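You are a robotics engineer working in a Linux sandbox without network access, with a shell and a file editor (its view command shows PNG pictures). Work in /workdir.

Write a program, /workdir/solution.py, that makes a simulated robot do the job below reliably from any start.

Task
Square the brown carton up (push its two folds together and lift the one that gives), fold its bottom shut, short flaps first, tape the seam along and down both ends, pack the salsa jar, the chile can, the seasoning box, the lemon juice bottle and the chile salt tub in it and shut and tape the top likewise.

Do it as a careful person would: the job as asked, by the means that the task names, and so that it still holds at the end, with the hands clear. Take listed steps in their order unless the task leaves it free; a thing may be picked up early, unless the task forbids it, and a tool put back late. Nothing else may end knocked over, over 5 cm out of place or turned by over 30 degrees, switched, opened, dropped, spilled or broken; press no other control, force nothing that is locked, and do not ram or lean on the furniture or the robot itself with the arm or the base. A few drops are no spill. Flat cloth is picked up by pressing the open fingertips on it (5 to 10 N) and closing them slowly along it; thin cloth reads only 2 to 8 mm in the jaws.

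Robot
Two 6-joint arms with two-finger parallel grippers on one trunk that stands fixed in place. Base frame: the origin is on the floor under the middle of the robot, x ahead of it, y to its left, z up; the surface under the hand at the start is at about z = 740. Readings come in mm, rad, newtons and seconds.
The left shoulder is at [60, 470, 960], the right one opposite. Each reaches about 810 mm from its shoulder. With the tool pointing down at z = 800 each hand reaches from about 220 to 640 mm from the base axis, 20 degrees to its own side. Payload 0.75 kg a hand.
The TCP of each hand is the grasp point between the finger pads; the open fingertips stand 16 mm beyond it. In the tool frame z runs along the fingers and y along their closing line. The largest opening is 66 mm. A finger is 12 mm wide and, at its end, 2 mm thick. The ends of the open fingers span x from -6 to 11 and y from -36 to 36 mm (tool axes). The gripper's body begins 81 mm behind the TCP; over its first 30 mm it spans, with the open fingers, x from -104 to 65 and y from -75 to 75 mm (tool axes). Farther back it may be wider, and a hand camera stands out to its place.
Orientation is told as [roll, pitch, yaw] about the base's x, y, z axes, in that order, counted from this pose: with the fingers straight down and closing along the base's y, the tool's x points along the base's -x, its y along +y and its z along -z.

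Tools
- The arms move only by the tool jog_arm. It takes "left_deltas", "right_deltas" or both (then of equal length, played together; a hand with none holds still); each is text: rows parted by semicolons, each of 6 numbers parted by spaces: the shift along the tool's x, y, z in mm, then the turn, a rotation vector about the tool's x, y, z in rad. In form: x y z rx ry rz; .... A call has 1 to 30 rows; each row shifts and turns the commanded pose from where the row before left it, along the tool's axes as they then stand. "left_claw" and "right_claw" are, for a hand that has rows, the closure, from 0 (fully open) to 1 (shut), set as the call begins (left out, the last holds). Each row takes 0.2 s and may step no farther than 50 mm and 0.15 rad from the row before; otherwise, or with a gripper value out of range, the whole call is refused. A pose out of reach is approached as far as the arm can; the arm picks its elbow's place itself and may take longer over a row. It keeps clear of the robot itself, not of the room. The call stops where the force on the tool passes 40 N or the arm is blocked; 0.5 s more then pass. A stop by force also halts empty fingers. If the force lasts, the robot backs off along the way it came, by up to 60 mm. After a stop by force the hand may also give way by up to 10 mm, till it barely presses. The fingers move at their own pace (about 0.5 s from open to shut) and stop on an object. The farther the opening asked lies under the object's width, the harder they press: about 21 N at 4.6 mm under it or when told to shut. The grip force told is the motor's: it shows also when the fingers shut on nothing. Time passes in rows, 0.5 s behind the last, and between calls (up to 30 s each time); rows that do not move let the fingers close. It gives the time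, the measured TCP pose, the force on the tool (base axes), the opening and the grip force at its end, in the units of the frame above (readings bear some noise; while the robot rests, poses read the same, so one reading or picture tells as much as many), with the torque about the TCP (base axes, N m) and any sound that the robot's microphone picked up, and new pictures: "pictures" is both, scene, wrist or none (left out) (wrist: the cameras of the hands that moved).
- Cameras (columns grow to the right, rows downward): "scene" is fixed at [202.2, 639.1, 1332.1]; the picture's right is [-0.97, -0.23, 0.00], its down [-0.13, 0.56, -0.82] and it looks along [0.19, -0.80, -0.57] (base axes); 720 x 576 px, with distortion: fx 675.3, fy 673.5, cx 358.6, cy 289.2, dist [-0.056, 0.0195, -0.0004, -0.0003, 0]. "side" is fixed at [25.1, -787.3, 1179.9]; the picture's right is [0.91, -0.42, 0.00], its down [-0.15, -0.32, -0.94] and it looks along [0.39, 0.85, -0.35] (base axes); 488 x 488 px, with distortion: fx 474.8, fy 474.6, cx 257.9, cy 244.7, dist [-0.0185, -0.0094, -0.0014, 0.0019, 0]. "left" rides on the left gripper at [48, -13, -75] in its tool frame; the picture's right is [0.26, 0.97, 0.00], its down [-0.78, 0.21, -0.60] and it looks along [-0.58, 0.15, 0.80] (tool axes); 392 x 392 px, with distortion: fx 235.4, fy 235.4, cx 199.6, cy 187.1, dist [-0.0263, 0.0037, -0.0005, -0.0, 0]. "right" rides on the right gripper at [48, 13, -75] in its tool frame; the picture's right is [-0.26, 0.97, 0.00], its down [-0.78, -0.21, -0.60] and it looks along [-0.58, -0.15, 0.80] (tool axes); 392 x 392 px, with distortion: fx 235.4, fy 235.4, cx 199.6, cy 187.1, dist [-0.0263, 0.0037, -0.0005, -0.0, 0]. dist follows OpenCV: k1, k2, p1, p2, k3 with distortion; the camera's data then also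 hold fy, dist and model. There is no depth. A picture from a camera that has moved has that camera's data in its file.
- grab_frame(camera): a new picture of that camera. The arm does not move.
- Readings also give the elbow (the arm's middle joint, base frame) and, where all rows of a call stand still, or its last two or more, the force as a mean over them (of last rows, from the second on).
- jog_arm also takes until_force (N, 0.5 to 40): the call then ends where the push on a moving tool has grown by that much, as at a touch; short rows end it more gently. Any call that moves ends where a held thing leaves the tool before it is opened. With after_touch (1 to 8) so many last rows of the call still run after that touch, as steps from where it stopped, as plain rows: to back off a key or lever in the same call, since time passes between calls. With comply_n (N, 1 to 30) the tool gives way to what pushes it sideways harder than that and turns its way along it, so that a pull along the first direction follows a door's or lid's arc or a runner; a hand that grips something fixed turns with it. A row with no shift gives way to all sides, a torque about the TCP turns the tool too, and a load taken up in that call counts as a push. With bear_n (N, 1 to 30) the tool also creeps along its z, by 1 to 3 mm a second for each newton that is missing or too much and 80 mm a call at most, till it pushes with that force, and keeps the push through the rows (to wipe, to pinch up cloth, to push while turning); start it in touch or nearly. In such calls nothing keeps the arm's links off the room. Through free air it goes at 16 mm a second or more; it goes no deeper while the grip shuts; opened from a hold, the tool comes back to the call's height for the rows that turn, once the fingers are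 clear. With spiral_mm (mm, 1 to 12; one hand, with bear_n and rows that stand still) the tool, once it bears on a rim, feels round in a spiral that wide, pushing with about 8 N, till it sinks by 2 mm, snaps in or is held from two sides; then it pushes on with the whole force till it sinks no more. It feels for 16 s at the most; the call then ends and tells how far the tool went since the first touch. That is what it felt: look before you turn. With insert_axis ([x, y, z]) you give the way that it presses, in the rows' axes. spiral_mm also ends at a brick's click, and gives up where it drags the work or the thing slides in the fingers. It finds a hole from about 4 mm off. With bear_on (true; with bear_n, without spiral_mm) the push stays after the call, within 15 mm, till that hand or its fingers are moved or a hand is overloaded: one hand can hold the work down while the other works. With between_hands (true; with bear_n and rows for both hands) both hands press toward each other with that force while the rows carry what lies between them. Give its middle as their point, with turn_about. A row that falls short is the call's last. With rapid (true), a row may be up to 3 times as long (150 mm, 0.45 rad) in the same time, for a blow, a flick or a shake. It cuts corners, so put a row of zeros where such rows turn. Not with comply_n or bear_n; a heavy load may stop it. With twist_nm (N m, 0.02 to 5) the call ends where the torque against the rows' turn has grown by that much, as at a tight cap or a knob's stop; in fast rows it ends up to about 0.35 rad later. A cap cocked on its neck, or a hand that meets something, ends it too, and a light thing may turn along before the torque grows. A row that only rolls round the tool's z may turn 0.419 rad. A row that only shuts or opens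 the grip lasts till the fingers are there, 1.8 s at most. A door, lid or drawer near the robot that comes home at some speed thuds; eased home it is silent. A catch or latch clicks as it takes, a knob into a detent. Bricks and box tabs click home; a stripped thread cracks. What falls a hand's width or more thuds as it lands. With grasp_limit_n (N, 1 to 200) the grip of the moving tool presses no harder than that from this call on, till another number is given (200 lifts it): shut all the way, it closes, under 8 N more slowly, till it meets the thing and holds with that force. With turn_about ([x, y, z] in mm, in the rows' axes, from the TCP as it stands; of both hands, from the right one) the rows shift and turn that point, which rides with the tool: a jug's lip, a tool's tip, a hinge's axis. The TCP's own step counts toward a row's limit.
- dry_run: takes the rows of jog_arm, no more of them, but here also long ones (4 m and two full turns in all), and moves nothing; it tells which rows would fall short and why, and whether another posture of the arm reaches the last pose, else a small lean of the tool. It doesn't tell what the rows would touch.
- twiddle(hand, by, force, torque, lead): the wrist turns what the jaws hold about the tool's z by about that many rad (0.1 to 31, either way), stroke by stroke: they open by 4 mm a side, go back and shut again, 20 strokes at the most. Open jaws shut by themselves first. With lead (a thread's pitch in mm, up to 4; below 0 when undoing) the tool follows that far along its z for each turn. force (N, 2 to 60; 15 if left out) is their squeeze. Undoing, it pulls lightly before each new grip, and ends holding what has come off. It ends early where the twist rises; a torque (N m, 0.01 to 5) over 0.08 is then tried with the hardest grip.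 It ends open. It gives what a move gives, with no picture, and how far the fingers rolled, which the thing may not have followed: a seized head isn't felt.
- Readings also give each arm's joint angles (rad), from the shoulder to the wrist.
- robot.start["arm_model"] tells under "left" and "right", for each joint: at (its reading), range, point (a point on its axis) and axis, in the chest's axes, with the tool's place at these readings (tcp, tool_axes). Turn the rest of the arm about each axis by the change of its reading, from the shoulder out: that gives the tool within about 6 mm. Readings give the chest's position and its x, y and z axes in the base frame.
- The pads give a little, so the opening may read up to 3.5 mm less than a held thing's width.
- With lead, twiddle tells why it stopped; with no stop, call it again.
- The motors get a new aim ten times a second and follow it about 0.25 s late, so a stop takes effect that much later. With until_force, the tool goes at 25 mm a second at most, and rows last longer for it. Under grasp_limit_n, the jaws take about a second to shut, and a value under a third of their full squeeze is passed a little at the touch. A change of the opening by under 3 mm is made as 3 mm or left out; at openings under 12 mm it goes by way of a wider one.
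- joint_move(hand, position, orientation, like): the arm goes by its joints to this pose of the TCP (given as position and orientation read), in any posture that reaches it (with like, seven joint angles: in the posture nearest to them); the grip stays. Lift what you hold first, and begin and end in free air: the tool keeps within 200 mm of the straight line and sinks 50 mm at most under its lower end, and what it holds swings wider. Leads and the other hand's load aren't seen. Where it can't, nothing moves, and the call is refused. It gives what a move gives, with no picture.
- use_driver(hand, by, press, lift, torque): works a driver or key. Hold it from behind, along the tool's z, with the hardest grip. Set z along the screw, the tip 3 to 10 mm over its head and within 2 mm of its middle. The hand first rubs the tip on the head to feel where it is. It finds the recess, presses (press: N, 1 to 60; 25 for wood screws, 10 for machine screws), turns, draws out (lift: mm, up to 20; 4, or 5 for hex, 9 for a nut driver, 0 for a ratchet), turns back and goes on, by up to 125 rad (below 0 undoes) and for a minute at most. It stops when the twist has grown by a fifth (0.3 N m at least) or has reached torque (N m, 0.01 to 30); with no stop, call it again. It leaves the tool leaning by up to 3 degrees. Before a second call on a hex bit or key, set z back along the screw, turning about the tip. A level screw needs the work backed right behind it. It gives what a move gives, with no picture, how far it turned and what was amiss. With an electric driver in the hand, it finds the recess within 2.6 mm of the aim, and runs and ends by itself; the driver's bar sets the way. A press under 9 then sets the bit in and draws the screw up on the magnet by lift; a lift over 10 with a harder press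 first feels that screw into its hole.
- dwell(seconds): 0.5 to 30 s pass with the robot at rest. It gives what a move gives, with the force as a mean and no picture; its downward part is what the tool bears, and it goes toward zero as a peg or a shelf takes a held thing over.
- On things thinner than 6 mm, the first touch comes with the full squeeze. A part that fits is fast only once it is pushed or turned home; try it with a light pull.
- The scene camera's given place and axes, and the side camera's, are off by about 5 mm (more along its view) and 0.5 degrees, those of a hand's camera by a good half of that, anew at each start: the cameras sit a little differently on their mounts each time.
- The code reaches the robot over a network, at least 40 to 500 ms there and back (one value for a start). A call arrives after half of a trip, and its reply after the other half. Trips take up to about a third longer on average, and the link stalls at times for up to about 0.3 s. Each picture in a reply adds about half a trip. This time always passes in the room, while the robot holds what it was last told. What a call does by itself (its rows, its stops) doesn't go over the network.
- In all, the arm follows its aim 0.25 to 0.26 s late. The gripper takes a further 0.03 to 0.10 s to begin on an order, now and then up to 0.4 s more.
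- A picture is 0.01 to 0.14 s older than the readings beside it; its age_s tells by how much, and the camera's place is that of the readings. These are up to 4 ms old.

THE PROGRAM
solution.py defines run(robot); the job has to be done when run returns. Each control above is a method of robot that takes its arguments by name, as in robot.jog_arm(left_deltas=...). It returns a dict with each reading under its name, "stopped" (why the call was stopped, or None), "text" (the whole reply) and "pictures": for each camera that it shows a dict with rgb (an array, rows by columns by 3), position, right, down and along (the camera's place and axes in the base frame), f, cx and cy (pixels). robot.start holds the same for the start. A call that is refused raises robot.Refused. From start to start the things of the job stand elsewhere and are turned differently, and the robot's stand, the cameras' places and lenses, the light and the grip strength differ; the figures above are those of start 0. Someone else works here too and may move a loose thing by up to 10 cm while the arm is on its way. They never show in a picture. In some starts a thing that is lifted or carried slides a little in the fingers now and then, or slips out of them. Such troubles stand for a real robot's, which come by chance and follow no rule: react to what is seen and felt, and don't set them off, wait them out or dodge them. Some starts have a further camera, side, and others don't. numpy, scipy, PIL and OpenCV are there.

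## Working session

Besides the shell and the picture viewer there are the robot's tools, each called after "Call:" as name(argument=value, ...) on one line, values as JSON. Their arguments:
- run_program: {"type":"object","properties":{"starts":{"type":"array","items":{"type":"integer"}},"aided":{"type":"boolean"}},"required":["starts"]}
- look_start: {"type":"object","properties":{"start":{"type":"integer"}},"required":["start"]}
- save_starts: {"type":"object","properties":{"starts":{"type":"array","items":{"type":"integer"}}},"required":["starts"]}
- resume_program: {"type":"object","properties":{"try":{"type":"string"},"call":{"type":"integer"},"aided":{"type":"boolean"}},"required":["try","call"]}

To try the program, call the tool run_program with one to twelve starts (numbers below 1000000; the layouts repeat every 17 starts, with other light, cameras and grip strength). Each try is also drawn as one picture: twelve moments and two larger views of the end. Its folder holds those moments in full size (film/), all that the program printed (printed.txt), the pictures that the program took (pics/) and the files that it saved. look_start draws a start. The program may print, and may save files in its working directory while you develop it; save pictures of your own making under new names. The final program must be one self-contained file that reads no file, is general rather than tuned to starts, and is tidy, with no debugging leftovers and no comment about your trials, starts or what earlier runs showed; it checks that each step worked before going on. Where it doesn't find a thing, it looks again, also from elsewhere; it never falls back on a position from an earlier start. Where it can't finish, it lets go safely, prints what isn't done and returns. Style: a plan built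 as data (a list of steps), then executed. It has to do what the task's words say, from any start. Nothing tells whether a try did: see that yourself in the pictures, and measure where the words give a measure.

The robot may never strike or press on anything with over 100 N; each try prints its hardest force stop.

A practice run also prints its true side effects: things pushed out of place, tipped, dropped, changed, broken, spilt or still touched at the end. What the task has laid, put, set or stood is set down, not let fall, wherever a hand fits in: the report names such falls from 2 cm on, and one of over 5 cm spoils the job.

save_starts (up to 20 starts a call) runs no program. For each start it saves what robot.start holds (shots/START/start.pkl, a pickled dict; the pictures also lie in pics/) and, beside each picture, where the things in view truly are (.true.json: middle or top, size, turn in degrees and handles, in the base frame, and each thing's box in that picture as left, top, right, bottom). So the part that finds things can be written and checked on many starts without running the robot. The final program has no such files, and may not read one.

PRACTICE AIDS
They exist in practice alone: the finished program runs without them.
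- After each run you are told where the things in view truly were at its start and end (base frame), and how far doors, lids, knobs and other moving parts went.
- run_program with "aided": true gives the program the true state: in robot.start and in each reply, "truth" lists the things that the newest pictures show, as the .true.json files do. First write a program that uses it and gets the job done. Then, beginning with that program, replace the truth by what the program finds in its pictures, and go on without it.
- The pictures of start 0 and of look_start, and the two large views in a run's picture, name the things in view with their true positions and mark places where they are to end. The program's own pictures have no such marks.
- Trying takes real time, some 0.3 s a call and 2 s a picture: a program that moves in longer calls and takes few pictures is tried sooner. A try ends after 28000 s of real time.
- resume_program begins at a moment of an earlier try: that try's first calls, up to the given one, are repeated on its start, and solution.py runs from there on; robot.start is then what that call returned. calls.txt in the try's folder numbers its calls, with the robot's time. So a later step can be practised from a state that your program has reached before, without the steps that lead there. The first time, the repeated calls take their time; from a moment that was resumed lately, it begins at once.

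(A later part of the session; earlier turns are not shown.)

```bash
cd /workdir && ls src dev && wc -l src/*.py && cat src/y_recover.py src/z_plan.py
```

```text
dev:
__pycache__
base.py
build.py
cam.py
crop.py
ed.py
exp_corner.py
exp_gunpick.py
exp_longs.py
exp_shorts.py
fake.py
fk.py
full.py
geo.py
harness.py
lab.py
layouts.py
lg.py
mm.py
mont.py
offl.py
old_spin.py
prep.py
reach.py
rep.py
routes.py
sim0.py
sp.py
st.py
tips.py
tp.py
try.py

src:
a_math.py
b_kin.py
c_view.py
d_carton.py
e_fit.py
f_rig.py
g_things.py
h_job.py
i_carry.py
i_fallen.py
j_square.py
k_fold.py
l_tape.py
m_turn.py
n_pack.py
o_shut.py
y_recover.py
z_plan.py
   160 src/a_math.py
    75 src/b_kin.py
    97 src/c_view.py
   142 src/d_carton.py
   174 src/e_fit.py
   306 src/f_rig.py
   125 src/g_things.py
   198 src/h_job.py
   168 src/i_carry.py
    68 src/i_fallen.py
   163 src/j_square.py
   273 src/k_fold.py
   202 src/l_tape.py
    29 src/m_turn.py
   107 src/n_pack.py
    52 src/o_shut.py
    60 src/y_recover.py
    54 src/z_plan.py
  2453 total
def let_go(job, hand):
    """Lower whatever a hand grips until it rests, open the fingers and draw the hand back."""
    rig, arm = job.rig, job.arms[hand]
    if arm.grip > 4 and arm.gap > 1.5:
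        lowest = arm.points(arm.joints, arm.gap)[:, 2].min()
        for depth in np.linspace(lowest - TABLE_Z, 0, 5)[:-1]:
            if rig.joint_path(hand, line(arm.target, raised(arm.pose, -depth))):
                rig.go({hand: raised(arm.pose, -depth)}, step=5, until_force=8)
                break
        rig.claw({hand: min(arm.gap + 25, 66)})
    arm.carry([])
    for back, up in ((35, 70), (35, 30), (0, 70), (35, 0), (0, 30)):
        way = [backed(arm.pose, back), raised(backed(arm.pose, back), float(up))]
        if arm.pose[0][2] < 1000 and rig.joint_path(hand, line(arm.target, way[0]) + line(*way)):
            rig.go(*[{hand: pose} for pose in way], step=12, grasp_limit_n=200)
            return


def free_hand(job, hand):
    """Put away what a hand carries."""
    for thing in [job.gun, *job.groceries.values()]:
        if job.arms[hand].cargo and thing.name not in job.rig.things:
            lay_gun(job) if thing is job.gun else set_aside(job, hand, thing)


def withdraw(job):
    """Get both hands empty and clear of the work, as far as can be."""
    for hand in sorted(HANDS, key=lambda hand: bool(job.arms[hand].cargo)):
        for action in (free_hand, let_go):
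            with contextlib.suppress(Trouble, job.rig.robot.Refused):
                action(job, hand)
    for hand in sorted(HANDS, key=lambda hand: SIDE[hand] * job.arms[hand].pose[0][1], reverse=True):
        with contextlib.suppress(Trouble, job.rig.robot.Refused):
            job.rest(hand)
            job.rig.anchor(hand)


def loose_angles(carton):
    """The angles of the carton that can change by mishap, with their ranges."""
    if abs(carton.frame[2, 1]) < 0.5:
        return {'walls': (2, 100)}
    _, along, far = standing(carton)
    if min(carton.angles[flap] for flap in upper_flaps(carton, far)) > 80:
        return {}
    walls = {'walls': (54, 104)} if carton.frame[2, 1] < 0 else {}
    return {**walls, **dict.fromkeys(upper_flaps(carton, far), (-28, 80)), **dict.fromkeys(upper_flaps(carton, along), (-60, 100))}


def take_stock(job, before):
    """Find again what a step that went wrong may have moved; the carton may still be as it was before the step."""
    if job.site is None:
        return
    job.rig.things['carton'] += before.blocks()
    pictures = [job.rig.picture(camera) for camera in job.rig.fixed_cameras]
    pictures += job.look({hand: job.viewpoint(hand, job.carton.middle, 340) for hand in HANDS})
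    fits = [job.locate(pictures, loose_angles(guess), 130, guess) for guess in (before, job.carton)]
    require(job.accept(max(fits, key=Fit.score)), 'the carton was not found again')
    for thing in [job.gun, *job.groceries.values()]:
        if thing.name not in job.rig.things:
            find_again(job, thing)
PLAN = [
    ('find the carton', survey),
    ('find the tape gun and the groceries', find_things),
    ('make room on the table', clear_table),
    ('slide the flat carton into place', straighten),
    ('lift the right fold', start_fold),
    ('push the folds together', push_folds),
    ('square the carton up', square_up),
    ('stand the carton bottom up', stand_up),
    ('fold the short bottom flaps', fold_short_flaps),
    ('start the long bottom flaps', start_long_flaps),
    ('fold the long bottom flaps', fold_long_flaps),
    ('tape half of the bottom', tape_half),
    ('turn the carton round', turn_round),
    ('tape the other half of the bottom', tape_half),
    ('turn the carton over', turn_over),
    ('spread the top flaps', spread_flaps),
    ('pack the salsa jar', pack, 'salsa jar'),
    ('pack the chile can', pack, 'chile can'),
    ('pack the seasoning box', pack, 'seasoning box'),
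    ('pack the lemon juice bottle', pack, 'lemon juice bottle'),
    ('pack the chile salt tub', pack, 'chile salt tub'),
    ('fold the short top flaps', fold_short_top_flaps),
    ('fold the far top flap over them', fork_far_flap),
    ('fold the long top flaps', fold_long_flaps),
    ('tape half of the top', tape_half),
    ('turn the carton round', turn_round),
    ('tape the other half of the top', tape_half),
]


def perform(job, name, action, *arguments):
    """Do one step, taking it up afresh when it goes wrong; tells whether it was done."""
    before = job.carton
    for attempt in range(4):
        try:
            if attempt:
                take_stock(job, before)
            action(job, *arguments)
            return True
        except (Trouble, job.rig.robot.Refused, ValueError) as trouble:
            print(f'Trouble in the step "{name}": {trouble}')
            withdraw(job)
    return False


def run(robot):
    job = Job(robot)
    for number, step in enumerate(PLAN):
        if not perform(job, *step):
            print('Not done:', '; '.join(name for name, *_ in PLAN[number:]))
            return
    withdraw(job)
    print('The carton is packed, shut and taped.')
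```

```bash
cd /workdir && cat src/l_tape.py src/i_fallen.py
```

```text
GUN_GRIP, GUN_ROLLER = np.array([-93.8, -16.9, 29.0]), np.array([141.5, -50.5, 29.0])
GUN_ROLL, GUN_SEAT = (36.0, 8.5), np.array([3.0, 3.0, 15.0, 0.0, 0.0, 0.0])
GUN_IN_LINE = np.array([[0.0, 0.0, -1.0], [0.0, 1.0, 0.0], [1.0, 0.0, 0.0]])


def gun_grasp(gun):
    frame = about(2, rad(gun.yaw))
    return gun.foot + frame @ GUN_GRIP + 6 * UP, axes(-UP, x=-frame[:, 0])


def gun_hold(pivot, rock, slip, twist=0.0, x=0.0, y=0.0):
    """The gun's origin and axes in the tool's, when it has swung, rocked and slid so far from lying along the fingers."""
    frame = about(1, rad(pivot)) @ about(0, rad(rock)) @ about(2, rad(twist)) @ GUN_IN_LINE
    return np.array([x, y, 8.0]) - frame @ (GUN_GRIP + [8 - slip, 0, 0]), frame


def carry_gun(job, values):
    job.gun.seat, job.gun.hold = np.array(values, float), gun_hold(*values)
    origin, frame = job.gun.hold
    job.arms['right'].carry([solid.moved(origin, frame) for solid in job.gun.solids], origin + frame @ GUN_ROLLER)


def measure_gun(job, pictures):
    """See from its red and orange parts how the gun sits in the fingers."""
    place, frame = job.arms['right'].pose
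    parts = [('red', Block((-65, -17, 29), (40, 9, 14)).corners()), ('orange', lathe((54, 5), (54, 53), at=GUN_ROLL)),
             ('orange', np.vstack([lathe((12, 5), (12, 53), at=GUN_ROLLER[:2]), [(108, -10, 5), (108, -10, 53)]])),
             ('red', lathe((38, 54), at=GUN_ROLL))]
    views = []
    for picture, pose in job.views(pictures):
        shares = {colour: picture.share(colour) for colour in ('red', 'orange')}
        other = (1 - np.maximum(*shares.values())) * (picture.blind == 0)
        facing = (pose[0] - place) @ frame @ job.gun.hold[1][:, 2] > 60
        views.append((picture, pose, parts[:3 + int(facing)], {colour: row_sums(share - other) for colour, share in shares.items()}))

    def misfit(values):
        origin, axes_in_tool = gun_hold(*values)
        total = 25 * np.sum(((values - GUN_SEAT) / [12, 6, 14, 2, 4, 3]) ** 2)
        for picture, pose, shown, sums in views:
            for colour, points in shown:
                pixels = picture.project(place + (origin + points @ axes_in_tool.T) @ frame.T, pose)[0]
                total -= sum_within(sums[colour], pixels)
        return total

    best = job.gun.seat
    for size in (6.0, 2.0):
        found = minimize(misfit, best, method='Nelder-Mead', options={
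            'initial_simplex': best + np.vstack([np.zeros(6), size * np.eye(6)]), 'xatol': 0.1, 'fatol': 2, 'maxfev': 400})
        best = found.x
    carry_gun(job, best)
    return -found.fun / len(views)


def sight_gun(job):
    """Hold the gun over the carton and look at both."""
    rig = job.rig
    rig.travel(rolling(job, 75, 70, 45), pace=0.8)
    place, frame = job.arms['right'].pose
    at = place + frame @ (job.gun.hold[0] + job.gun.hold[1] @ [*GUN_ROLL, 29])
    pictures = job.look({'left': job.viewpoint('left', at, 350, (108, 120), (25, 37), (150, 180, 210))})
    pictures += job.look({'left': job.viewpoint('left', at + (job.carton.middle - at) / 5, 330, (58, 68), (25, 37), range(120, 300, 30))})
    score = measure_gun(job, pictures)
    require(score > 300, 'the tape gun is not in the hand')
    job.accept(job.locate(pictures, {}, 12))


def take_gun(job):
    """Take the lying gun by its handle, raise it about its nose, and let it swing down in line with the fingers."""
    rig, gun = job.rig, job.gun
    pick(job, gun, lambda: ('right', gun_grasp(gun)))
    (place, frame), ahead = job.arms['right'].target, heading(gun.yaw)
    job.arms['right'].carry([])
    rig.go(*[{'right': (place + 246 * (ahead + mix(-ahead, UP, angle)) - angle / 2 * ahead, frame)} for angle in (15, 30, 45, 62)], step=15)
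    rig.shift({'right': 85 * UP - 10 * ahead}, step=15)
    rig.claw({'right': 0}, rows=6, grasp_limit_n=13)
    rig.claw({'right': 0}, rows=3, grasp_limit_n=200)
    require(job.arms['right'].gap > 12, 'the tape gun is not in the hand')
    carry_gun(job, GUN_SEAT)


def lay_gun(job):
    """Set the gun's nose on the table where it lay, and let it turn in the fingers till it lies there again."""
    rig, gun = job.rig, job.gun
    foot, yaw = job.gun_home
    grip, nose, flat = GUN_GRIP + [8 - gun.seat[2], 0, 0], np.array([153.0, 0.0, 4.0]), about(2, rad(yaw))

    def laying(slope, lean, height=0.0):
        place = foot + flat @ (nose + about(1, rad(slope)) @ (grip - nose)) + height * UP
        return {'right': backed((place, axes(mix(-UP, flat[:, 0], lean), y=flat[:, 1])), 8)}

    rig.travel(laying(66, 26, 35), pace=0.8)
    rig.go(laying(66, 26, 8), laying(60, 26), laying(52, 24), step=8)
    rig.go(laying(40, 18), laying(28, 10), laying(16, 3), laying(7, 0), step=16, claw={'right': 0}, grasp_limit_n=15)
    rig.go(laying(0, 0), step=8)
    rig.claw({'right': 66}, grasp_limit_n=200)
    job.arms['right'].carry([])
    gun.foot, gun.yaw = foot, yaw
    rig.shift({'right': 80.0})
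    if not gun.find(job.views([rig.picture('right')]), near=foot):
        job.seek([gun], foot)
    job.note(gun)


def rolling(job, at, height, pitch, across=0.0):
    """The tool's pose that has the gun's roller so far along the seam and so high over it, the handle leading."""
    middle, along, far = standing(job.carton)
    frame = axes(far, x=mix(-UP, -along, pitch)) @ job.gun.hold[1].T
    return {'right': (middle + at * along + across * far + (55 + height) * UP - frame @ job.arms['right'].point, frame)}


class Stroke:
    """The gun's roller on its way over the carton; places are along the seam, over the top and across the seam."""
    TOP, WALL = 12.0, 121.0

    def __init__(self, job, across):
        self.job, self.rig, self.arm = job, job.rig, job.arms['right']
        middle, along, far = standing(job.carton)
        self.origin, self.ways = middle + 55 * UP, np.array([along, UP, far])
        self.across, self.bias = across, np.zeros(3)

    def to(self, at, height, pitch, inward=0.0, down=0.0):
        """Roll to a place, pressing with so many newtons; returns by how much the roller misses it."""
        aim = np.array([at, height, self.across]) + self.bias
        self.rig.go(rolling(self.job, *aim[:2], pitch, aim[2]), step=6, swing=0.07,
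                    push={'right': -inward * self.ways[0] - down * UP})
        place, frame = self.arm.pose
        reached = self.ways @ (place + frame @ self.arm.point - self.origin)
        self.bias[2] = np.clip(self.bias[2] - 0.5 * (reached[2] - self.across), -10, 10)
        return reached - aim

    def on_top(self, at, pitch):
        miss = self.to(at, self.TOP, pitch, down=8)[1]
        self.bias[1] = np.clip(self.bias[1] + 0.6 * miss, -5, 6)

    def on_wall(self, height):
        miss = self.to(self.WALL - 8, height, 66, inward=8)[0] - 8
        self.bias[0] = np.clip(self.bias[0] + 0.8 * miss, -12, 10)

    def rock(self, angle):
        """Note that the gun has rocked to one end of its play in the fingers."""
        self.job.gun.seat[1] = angle
        carry_gun(self.job, self.job.gun.seat)


def run_tape(job, across):
    """Lay a strip from the middle of the seam to its right end and down the wall, and cut it on the blade."""
    rig, stroke = job.rig, Stroke(job, across)
    stroke.rock(-1.0)
    rig.go(rolling(job, -24, 44, 40), step=20)
    rig.settle('right')
    for at, pitch in ((-24, 40), (-21, 40), (15, 40), (60, 42), (100, 44)):
        stroke.on_top(at, pitch)
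    stroke.bias[1] = 0
    stroke.rock(3.5)
    for at, height, pitch in ((96, 15, 48), (134, 13, 60), (134, -22, 66)):
        stroke.to(at, height, pitch)
    stroke.rock(7.8)
    for height in (-31, -35, -50):
        stroke.on_wall(height)
    stroke.to(stroke.WALL - 3, -48, 48, inward=4)
    stroke.to(stroke.WALL - 2, -44, 29, inward=3)
    rig.go(rolling(job, 145, -40, 30), rolling(job, 155, 70, 40), step=12)


def taped(job, pictures):
    """Whether pictures show tape on both long flaps from the middle to the right end, and on the wall under it."""
    middle, along, far = standing(job.carton)
    spots = [(middle + at * along + 57 * UP, UP) for at in range(0, 100, 12)]
    spots += [(middle + 109 * along + height * UP, along) for height in (40, 30, 20)]
    gains = []
    for (spot, face), side in itertools.product(spots, (-1, 1)):
        found = []
        for picture, pose in job.views(pictures):
            pixels, depth = picture.project(spot + side * np.outer([9, 13, 40, 52], far), pose)
            if picture.shows(pixels, depth).all() and unit(pose[0] - spot) @ face > 0.3:
                warmth = picture.sample(picture.tones, pixels[None])[0][:, 1:].sum(1)
                found.append(warmth[:2].mean() - warmth[2:].mean())
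        gains.append(max(found, default=np.nan))
    return np.nanmin(gains) > 0.3 and np.isfinite(gains[-6:]).sum() > 2


def tape_half(job):
    """Hold the long flaps shut and tape them from the middle to the right end and down the wall."""
    rig, flaps = job.rig, list(long_flaps(job.carton).values())
    for across in (0, 0, -6, 6):
        centre(job)
        take_gun(job)
        sight_gun(job)
        hold_shut(job)
        run_tape(job, across)
        rig.shift({'left': 60.0})
        lay_gun(job)
        end = job.carton.middle + 70 * standing(job.carton)[1] + 30 * UP
        pictures = job.look({hand: job.viewpoint(hand, job.carton.middle) for hand in HANDS})
        pictures += job.look({'right': job.viewpoint('right', end, 270, (75, 90, 105), (32, 42))})
        if job.accept(job.locate(pictures, {}, 24)) and taped(job, pictures):
            job.taped_end = right_end(job.carton)
            return
        job.observe(dict.fromkeys(flaps, (30, 92)))
        if min(job.carton.angles[flap] for flap in flaps) < 40:
            fold_long_flaps(job)
    raise Trouble('the tape does not take')
def room_for(job, hand, lying, poses):
    """The room that a hand has on its way through poses close above a lying thing; -99 if it cannot go there."""
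    if job.rig.posture(hand, poses[1], 0.1) is None or min(lowest(hand, pose) for pose in poses) < lying.foot[2] + 2:
        return -99.0
    return job.rig.workable(hand, poses, but=(*beside(job, lying), 'ledge' if lying.foot[2] == LEDGE_Z else 'table'), room=0.1) or -99.0


def turn_upright(job, thing, lying):
    """Take a round thing that lies by its sides and stand it on the ledge, or else lay it there for a better grasp."""
    top, (shift, frame), found = heading(lying.yaw + 90), thing.toppling(), []
    middle = lying.foot + (lying.height / 2 + 2) * UP + 5 * top
    for hand, lean, side in itertools.product(HANDS, (50, 42, 34, 26, 15, 0, -15, -30), (-1, 1)):
        pose = middle, axes(mix(-UP, -top, lean), y=side * cross(UP, top))
        room = room_for(job, hand, lying, [sighting(pose), backed(pose, 48), pose, raised(pose, 60)])
        stands = lowest(hand, pose, top) > lying.foot @ top - thing.height / 2 + 4
        found.append((min(room, 12) - 60 * (room < 2) + 20 * stands - abs(lean - 42) / 10, room, hand, pose))
    _, room, hand, pose = max(found, key=lambda one: one[0])
    require(room > 1, f'the {lying.name} is out of reach')
    pose = sighted(job, lying, hand, pose)
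    if pose and gripped(job, lying, hand, pose):
        thing.hold = lying.hold[0] + lying.hold[1] @ shift, lying.hold[1] @ frame
        set_aside(job, hand, thing, lying)


def tipping(edge, toward, side, lean, angle):
    """Open jaws with one fingertip on the side of a flat box and one on its top, when it has rolled so far about its far edge."""
    axis = cross(UP, toward)
    roll = turn(rad(angle) * axis)
    return tip_at(edge + roll @ (27 * UP - 45 * toward), axes(mix(roll @ mix(-UP, toward, 12), axis, lean), y=side * roll @ mix(toward, UP, 12)))


def tip_up(job, thing, lying):
    """Roll a box that lies flat, too wide for the jaws, onto its narrow side."""
    rig, found = job.rig, []

    def way(quarter, side, lean):
        toward = heading(lying.yaw + quarter)
        poses = [tipping(lying.foot + 42 * toward, toward, side, lean, angle) for angle in (0, 18, 36, 54, 72)]
        start = [raised(poses[0], up * UP - 12 * toward) for up in (45, 6)]
        return [sighting(start[1]), *start, raised(poses[0], 6.0), *poses, backed(poses[-1], 60)]

    for hand, *style in itertools.product(HANDS, range(0, 360, 90), (-1, 1), (0, -12, 12, -24, 24)):
        room = room_for(job, hand, lying, way(*style))
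        found.append((min(room, 12) - 60 * (room < 2) - abs(style[2]) / 3, room, hand, style))
    _, room, hand, style = max(found, key=lambda one: one[0])
    require(room > 1, f'the {lying.name} is out of reach')
    if sighted(job, lying, hand, way(*style)[2]):
        stations, down = [{hand: pose} for pose in way(*style)], {hand: -7.0 * UP}
        rig.go(stations[1])
        rig.settle(hand, within=1.5)
        rig.go(*stations[2:4], step=8)
        rig.go(stations[4], step=3, push=down)
        rig.claw({hand: 0}, rows=3, grasp_limit_n=5)
        rig.go(*stations[5:9], step=6, swing=0.08, push=down)
        rig.go(stations[8], claw={hand: 66}, grasp_limit_n=200)
        rig.go(stations[9], step=8)


def find_again(job, thing):
    """Look for a thing, first where it was last, and stand it up if it has fallen over."""
    shapes = [thing] if thing is job.gun else [thing, thing.fallen()]
    for attempt in range(6):
        found = job.seek(shapes, thing.foot)
        if found is thing:
            return
        thing.foot = found.foot
        (tip_up if thing.period else turn_upright)(job, thing, found)
    raise Trouble(f'the {thing.name} could not be stood up')
```

```bash
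cd /workdir && cat src/g_things.py src/h_job.py
```

```text
def lathe(*rings, at=(0.0, 0.0)):
    """Points on rings, each given by its radius and height."""
    return np.array([[*at, z] + radius * heading(angle) for radius, z in rings for angle in range(0, 360, 15)])


class Thing:
    """A loose thing: coloured convex parts, blocks to keep clear of, and the width, depth and force of its grip.

    It looks the same after a turn by its period (0 if it is round); the part with the number `mark` gives it away.
    """

    def __init__(self, name, parts, solids, grip, period=0, mark=0):
        self.name, self.parts, self.solids, self.period, self.mark = name, parts, solids, period, mark
        self.grip, self.depth, self.squeeze = grip
        self.height = max(solid.corners()[:, 2].max() for solid in solids)
        self.foot, self.yaw, self.hold, self.score, self.shown = None, 0.0, None, 0.0, 0.0

    def toppling(self):
        """The shift and turn that lay the thing on its side, its top toward its y."""
        half = self.solids[0].half
        return half[1] * UP - half[2] * heading(90), about(0, rad(-90))

    def fallen(self):
        """The same thing, lying on its side."""
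        (place, frame), solid = self.toppling(), self.solids[0]
        return Thing(f'fallen {self.name}', [(colour, place + points @ frame.T) for colour, points in self.parts],
                     [solid.moved(place, frame)], (2 * solid.half[1], 0, self.squeeze), 90 if self.period else 360)

    def blocks(self, foot=None, yaw=None):
        foot, frame = self.foot if foot is None else foot, about(2, rad(self.yaw if yaw is None else yaw))
        return [solid.moved(foot, frame) for solid in self.solids]

    def match(self, views, foot, yaw, reach, step):
        """The best place within reach of a guess, how well the colours fit there (up to 1) and how much was seen."""
        offsets = np.arange(-reach, reach + 0.01, step)
        shifts = np.stack(np.meshgrid(offsets, offsets, [0.0], indexing='ij'), -1)[:, :, 0]
        parts = [foot + points @ about(2, rad(yaw)).T for _, points in self.parts]
        middle, total, seen = np.vstack(parts).mean(0), np.zeros(shifts.shape[:2]), 0.0
        for picture, pose, evidence in views:
            pixels, depth = picture.project(np.vstack(parts), pose)
            if depth.min() < 70 or not picture.shows(pixels, depth, 0).any():
                continue
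            moves = picture.project(middle + shifts, pose)[0] - picture.project(middle, pose)[0]
            pad = int(min(np.abs(moves).max(), 150)) + 2
            low = np.maximum(np.floor(pixels.min(0)).astype(int) - 1, -pad)
            size = np.minimum(np.ceil(pixels.max(0)).astype(int) + 2, picture.size + pad) - low
            labels = np.zeros(size[::-1] * 2, np.uint8)
            for k, points in sorted(enumerate(parts), key=lambda part: -norm(part[1].mean(0) - pose[0])):
                outline = np.rint(((picture.project(points, pose)[0] - low) * 2 + 0.5) * 16).astype(np.int32)
                cv2.fillConvexPoly(labels, cv2.convexHull(outline), k + 1, shift=4)
            weight, fits = depth.mean() / picture.focal[0], 0
            for k, colour in ((k, colour) for k, (colour, _) in enumerate(self.parts) if colour):
                mask = cv2.resize((labels == k + 1).astype(np.float32), None, fx=0.5, fy=0.5, interpolation=cv2.INTER_AREA)
                fits = fits + cv2.matchTemplate(cut(evidence[colour], low - pad, size + 2 * pad), mask, cv2.TM_CCORR)
                seen += weight * (mask * cut(evidence['open'], low, size)).sum()
            total += weight * picture.sample(fits, moves + pad)
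        best = np.unravel_index(total.argmax(), total.shape)
        return foot + shifts[best], total[best] / (seen + 250), seen

    def refine(self, views, foot, yaw, swing):
        """Place, yaw, score and the amount seen near a guess."""
        for reach, step, turns in ((30, 2.0, np.arange(-swing, swing + 1, 15)), (8, 1.0, (-8, -4, 0, 4, 8)), (3, 0.5, (-2, -1, 0, 1, 2))):
            found = [(*self.match(views, foot, yaw + by, reach, step), yaw + by) for by in (turns if self.period else [0])]
            foot, score, seen, yaw = max(found, key=lambda one: one[1])
            if score < 0.15:
                break
        return foot, yaw, score, seen

    def guesses(self, views, floor):
        """Places where the colour of the marking part shows."""
        (colour, points), places = self.parts[self.mark], []
        middle = (points.min(0) + points.max(0)) / 2
        for picture, pose, evidence in views:
            mask = cv2.morphologyEx((evidence[colour] > 0.5).astype(np.uint8), cv2.MORPH_CLOSE, np.ones((5, 5), np.uint8))
            _, _, stats, centres = cv2.connectedComponentsWithStats(mask)
            for area, centre in zip(stats[1:, 4], centres[1:]):
                ray = picture.rays(centre, pose)[0]
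                distance = (floor + middle[2] - pose[0][2]) / min(ray[2], -0.1)
                place, area = pose[0] + ray * distance - middle, area * (distance / picture.focal[0]) ** 2
                if 200 < area < 14000 and -100 < place[0] < 740 and abs(place[1]) < 480:
                    places.append(level(place) + floor * UP)
        places.sort(key=lambda place: -sum(norm(place - other) < 25 for other in places))
        return [place for k, place in enumerate(places) if all(norm(place - other) > 18 for other in places[:k])][:16]

    def find(self, views, floor=TABLE_Z, near=None, taken=(), enough=0.4):
        """Look for the thing in pictures, each with its pose, outside the blocks taken; tells whether it was found."""
        colours = {colour for colour, _ in self.parts if colour}
        views = [(picture, pose, {'open': np.float32(picture.blind == 0), **{colour: picture.evidence(colour) for colour in colours}})
                 for picture, pose in views]
        found = [] if near is None else [self.refine(views, near, self.yaw, 0)]
        if not found or found[0][2] < enough + 0.15:
            found += [self.refine(views, place, 0.0, self.period / 2)
                      for place in self.guesses(views, floor) if near is None or norm(place - near) < 150]
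        found = [one for one in found if all(block.distance(one[0] + 20 * UP) > 8 for block in taken)]
        foot, yaw, self.score, self.shown = max(found, key=lambda one: one[2], default=(None, 0, 0, 0))
        if self.score > enough:
            self.foot, self.yaw = foot, yaw
        return self.score > enough


def cut(image, low, size):
    """A window of an image, with zeros beyond its borders."""
    return cv2.warpAffine(image, np.float32([[1, 0, -low[0]], [0, 1, -low[1]]]), (int(size[0]), int(size[1])), flags=cv2.INTER_NEAREST)


def can(radius, height, at=(0.0, 0.0)):
    return Block((*at, height / 2), (radius, radius, height / 2), rounding=radius)


def groceries():
    box = Block((0, 0, 39), (38, 17, 39))
    return [
        Thing('salsa jar', [('red', lathe((26, 1), (28, 6), (28, 56), (25, 66))), ('gold', lathe((25.5, 66), (25.5, 76)))], [can(28, 76)], (56, 9, 18)),
        Thing('chile can', [('green', lathe((27, 1), (27, 59))), ('grey', lathe((27, 59), (27, 60)))], [can(27, 60)], (54, 2, 18)),
        Thing('seasoning box', [('blue', box.corners())], [box], (34, 7, 10), 180),
        Thing('lemon juice bottle', [('yellow', lathe((20, 0), (21, 4), (21, 55), (10, 68))), ('green', lathe((9.5, 68), (9.5, 84)))], [can(21, 84)], (19, -3.5, 14)),
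        Thing('chile salt tub', [('orange', lathe((20.5, 0), (20.5, 67))), ('black', lathe((21.5, 67), (21.5, 82)))], [can(21.5, 82)], (43, 6, 11))]


def tape_gun():
    """The tape gun lying on its side; its x runs from the handle to the roller."""
    handle = Block((-89, -17, 29), (64, 10, 15))
    roll = (36.0, 8.5)
    parts = [('red', handle.corners()), (None, lathe((54, 2), (54, 53), at=roll)), ('red', lathe((38, 53), (38, 54), at=roll))]
    return Thing('tape gun', parts, [handle, can(54, 58, roll), Block((115, -35, 28), (40, 30, 28))], (20, 0, 200), 360, 2)
class Job:
    """What is known of the things on the table, and the rig that works on them."""

    def __init__(self, robot):
        self.rig = Rig(robot)
        self.arms = self.rig.arms
        self.carton, self.gun, self.groceries = None, tape_gun(), {thing.name: thing for thing in groceries()}
        self.pictures, self.site, self.gun_home, self.taped_end = [], None, None, 0

    def views(self, pictures):
        return [(picture, self.rig.calibration.camera(picture)) for picture in pictures]

    def look(self, station):
        """Pictures by the hands of a station."""
        self.rig.travel(station, claw={hand: 66 for hand in station})
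        return [self.rig.picture(hand) for hand in station]

    def rest(self, *hands):
        self.rig.travel({hand: rest_pose(hand) for hand in hands or HANDS})

    def note(self, thing):
        self.rig.things[thing.name] = thing.blocks()

    def believe(self, carton):
        self.carton = carton
        self.rig.things['carton'] = carton.blocks()

    def accept(self, fit):
        """Believe a fit of the carton if it is good; tells whether it is."""
        good = fit.score() > 0.42 and fit.counts.sum() > 60
        if good:
            self.believe(fit.carton)
        return good

    def viewpoint(self, hand, at, distance=290.0, azimuths=(60, 90, 120), elevations=(55, 68), sides=range(0, 360, 45)):
        """A pose near the present one from which a hand's camera sees a point; azimuths count toward its side.

        The sides tell where on the hand the camera is; at 180 the picture stands upright.
        """
        rig, found = self.rig, []
        for azimuth, elevation, side in itertools.product(azimuths, elevations, sides):
            pose = view_pose(hand, at + distance * mix(heading(-SIDE[hand] * azimuth), UP, elevation), at, heading(side - SIDE[hand] * azimuth))
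            if rig.posture(hand, pose, 0.15) is not None:
                found.append((rig.effort(hand, pose), pose))
        for _, pose in sorted(found, key=lambda one: one[0]):
            if rig.workable(hand, [pose], but=()) > 30:
                return pose
        raise Trouble(f'the {hand} hand cannot get a view')

    def locate(self, pictures, angles, reach, guess=None):
        """The fit of the carton to pictures; `angles` gives the range of each angle that is not known."""
        views, carton = self.views(pictures), guess or self.carton
        if reach > 40:
            carton = search(views, carton, reach, 56, 8.0)[0]
        for attempt in range(2):
            if attempt == 0 and reach:
                carton = search(views, carton, min(reach, 24), 10, 4.0)[0]
            for name, (low, high) in angles.items():
                carton = scan(views, carton, name, np.arange(low, high + 1, 3.0 if name == 'walls' else 4.0))
            fit = Fit(self.rig.calibration, pictures, carton, {'x': 10, 'y': 10, 'yaw': 4, **dict.fromkeys(angles, 6)}).refine()
            carton = fit.carton
            if not angles:
                break
        return fit

    def observe(self, angles=None, hands=HANDS, reach=24, distances=(290, 350), **where):
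        """Look at the carton with the hands' cameras and bring what is believed of it up to date."""
        angles, pictures = angles or {}, []
        for distance, reach in zip(distances, (reach, 130)):
            pictures += self.look({hand: self.viewpoint(hand, self.carton.middle, distance, **where) for hand in hands})
            pictures += [self.rig.picture(camera) for camera in self.rig.fixed_cameras if reach > 40]
            fit = self.locate(pictures, angles, reach)
            if self.accept(fit):
                return fit
        raise Trouble('the carton is not where it should be')

    def floor_under(self, place):
        """The height of what a thing would rest on at a place."""
        along, up, across = np.abs((level(place) + self.carton.middle[2] * UP - self.carton.middle) @ self.carton.frame)
        if place[0] < LEDGE.middle[0] + LEDGE.half[0] + 8:
            return LEDGE_Z
        if self.carton.angles['walls'] < 20 and along < 175 and up < 120:
            return TABLE_Z + 10
        return FLOOR_Z if self.carton.frame[2, 1] > 0.5 and along < LONG / 2 and across < SHORT / 2 else TABLE_Z

    def likeliest(self, shapes, pictures, floors, taken, enough):
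        """Of the shapes that a thing may have, the one that fits some pictures best, or None."""
        found = [(shape.score * shape.shown ** 0.7, shape, shape.foot, shape.yaw) for shape in shapes for floor in floors
                 if shape.find(self.views(pictures), floor, taken=taken, enough=enough)
                 and abs(self.floor_under(shape.foot) - floor) < 20]
        if not found:
            return None
        _, shape, shape.foot, shape.yaw = max(found, key=lambda one: one[0])
        return shape

    def sights(self, at, *azimuths, elevations=(55, 68)):
        """Pictures of a place by the nearer hand, one from each of some sides that it can get to."""
        hand, pictures = 'left' if at[1] > -20 else 'right', []
        self.rest(OTHER[hand])
        for azimuth in azimuths:
            with contextlib.suppress(Trouble):
                pictures += self.look({hand: self.viewpoint(hand, at, 290, (azimuth - 30, azimuth, azimuth + 30), elevations)})
        return pictures

    def seek(self, shapes, near=None):
        """Look for a thing from ever more places, and then closely; returns which of some shapes it has."""
        name = shapes[0].name
        taken = [block for other in [self.gun, *self.groceries.values()] if other.name != name
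                 for block in self.rig.things.get(other.name, [])]
        spots = [(430, 200), (560, 200), (280, 280), (100, 260), (430, -150), (560, -150), (300, -330), (100, -260), self.carton.middle[:2]]
        for at in ([] if near is None else [near]) + [np.array([*spot, self.floor_under([*spot, 0])]) for spot in spots]:
            pictures = self.sights(at, 90) + [self.rig.picture(camera) for camera in self.rig.fixed_cameras]
            shape = self.likeliest(shapes, pictures, (TABLE_Z, LEDGE_Z), taken, 0.25)
            if shape:
                foot, floor = shape.foot, self.floor_under(shape.foot)
                inside = floor == FLOOR_Z
                pictures = self.sights(foot + 30 * UP, 40, 140, elevations=(72, 82) if inside else (50, 62))
                shape = self.likeliest(shapes, pictures, [floor], taken, 0.3 if inside else 0.4)
                if shape:
                    for other in shapes:
                        self.rig.things.pop(other.name, None)
                    self.note(shape)
                    return shape
                taken.append(Block(foot, (20, 20, 50)))
        raise Trouble(f'the {name} was not found')


def mirrored(hand, place, at, side):
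    """A view that is given for the left hand, for either hand."""
    flip = np.array([1, -SIDE[hand], 1])
    return view_pose(hand, place * flip, np.array([*at, TABLE_Z]) * flip, heading(side) * flip)


def balance_colours(job):
    """Take each camera's colour cast from how it shows the flat carton."""
    points = job.carton.middle + Block((0, 0, 0), (150, 100, 5)).skin(20) @ job.carton.frame.T
    for camera, cast in job.rig.casts.items():
        tones = [np.empty((0, 3))]
        for picture, pose in job.views(picture for picture in job.pictures if picture.camera == camera):
            pixels, depth = picture.project(points, pose)
            tones.append(picture.sample(picture.tones, pixels[None])[0][picture.shows(pixels, depth)])
        if len(np.vstack(tones)) > 60:
            cast[:] = np.clip(np.median(np.vstack(tones), axis=0)[1:] - [0.24, 0.38], -0.08, 0.08)


def find_flat_carton(job, pictures):
    """The best fit of the flat carton to pictures whose cameras may be some degrees off."""
    guesses = [search([view], flat_carton((350, -60), -90), (130, 200), 48, 8.0) for view in job.views(pictures)]
    guesses.sort(key=lambda guess: -sum(score for other, score in guesses + [guess] if norm(other.middle - guess[0].middle) < 45))
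    fits = []
    for guess, _ in guesses[:3]:
        fits.append(Fit(job.rig.calibration, job.pictures, guess, {'x': 25, 'y': 25, 'yaw': 5}).from_afar())
        if fits[-1].score() > 0.5:
            break
    return max(fits, key=Fit.score)


def survey(job):
    """Look over the table, find the flat carton, and learn from its edges what the readings are off by."""
    rig = job.rig
    rig.things['unknown'] = [Block((450, 0, TABLE_Z), (300, 500, 90)), Block((700, 0, 900), (90, 500, 200))]
    for hand in HANDS:
        rig.anchor(hand)
    job.pictures = job.look({hand: mirrored(hand, (330, 300, 1040), (540, 170), 0) for hand in HANDS})
    over = job.look({hand: mirrored(hand, (250, 170, 1090), (420, 40), 0) for hand in HANDS})
    over += job.look({hand: mirrored(hand, (230, 360, 1070), (370, at), 0) for hand, at in (('left', 200), ('right', 290))})
    fixed = [rig.picture(camera) for camera in rig.fixed_cameras]
    job.pictures += over + fixed
    fit = find_flat_carton(job, over[:2] + fixed)
    require(fit.score() > 0.35, 'the flat carton was not found')
    middle = fit.carton.middle
    for hand in HANDS[::-1]:
        flip = np.array([1, -SIDE[hand], 1])
        for place, side in (((30, 90, 170), 45), ((-90, 90, 170), 0), ((-90, 100, 160), 135), ((30, 90, 160), 225), ((-90, 260, 240), 270)):
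            pose = view_pose(hand, np.maximum(middle, (310, -np.inf, 0)) + place * flip, middle, heading(side) * flip)
            if (rig.workable(hand, [pose], but=(), room=0.12) or 0) > 20:
                with contextlib.suppress(Trouble):
                    job.pictures += job.look({hand: pose})
    fit = Fit(rig.calibration, job.pictures, fit.carton, {'x': 25, 'y': 25, 'yaw': 5}).from_afar()
    require(fit.score() > 0.45, 'the edges of the flat carton do not fit')
    fit.keep()
    job.believe(fit.carton)
    balance_colours(job)


def find_things(job):
    """Find the tape gun and the groceries."""
    views, taken = job.views(job.pictures), []
    for thing in [job.gun, *job.groceries.values()]:
        if not thing.find(views[:8] if thing is job.gun else views, taken=taken):
            job.seek([thing])
        job.note(thing)
        taken += thing.blocks()
    behind = max(thing.foot[0] for thing in job.groceries.values())
    job.rig.things['unknown'] = [Block((behind + 150, 0, 960), (70, 500, 130)), Block((behind + 130, 0, 800), (70, 500, 60))]
    roll = job.gun.blocks()[1].middle
    job.site = np.array([302.0, np.clip(roll[1] + 410, 95, 140), TABLE_Z])
    job.gun_home, job.pictures = (job.gun.foot, job.gun.yaw), []
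```

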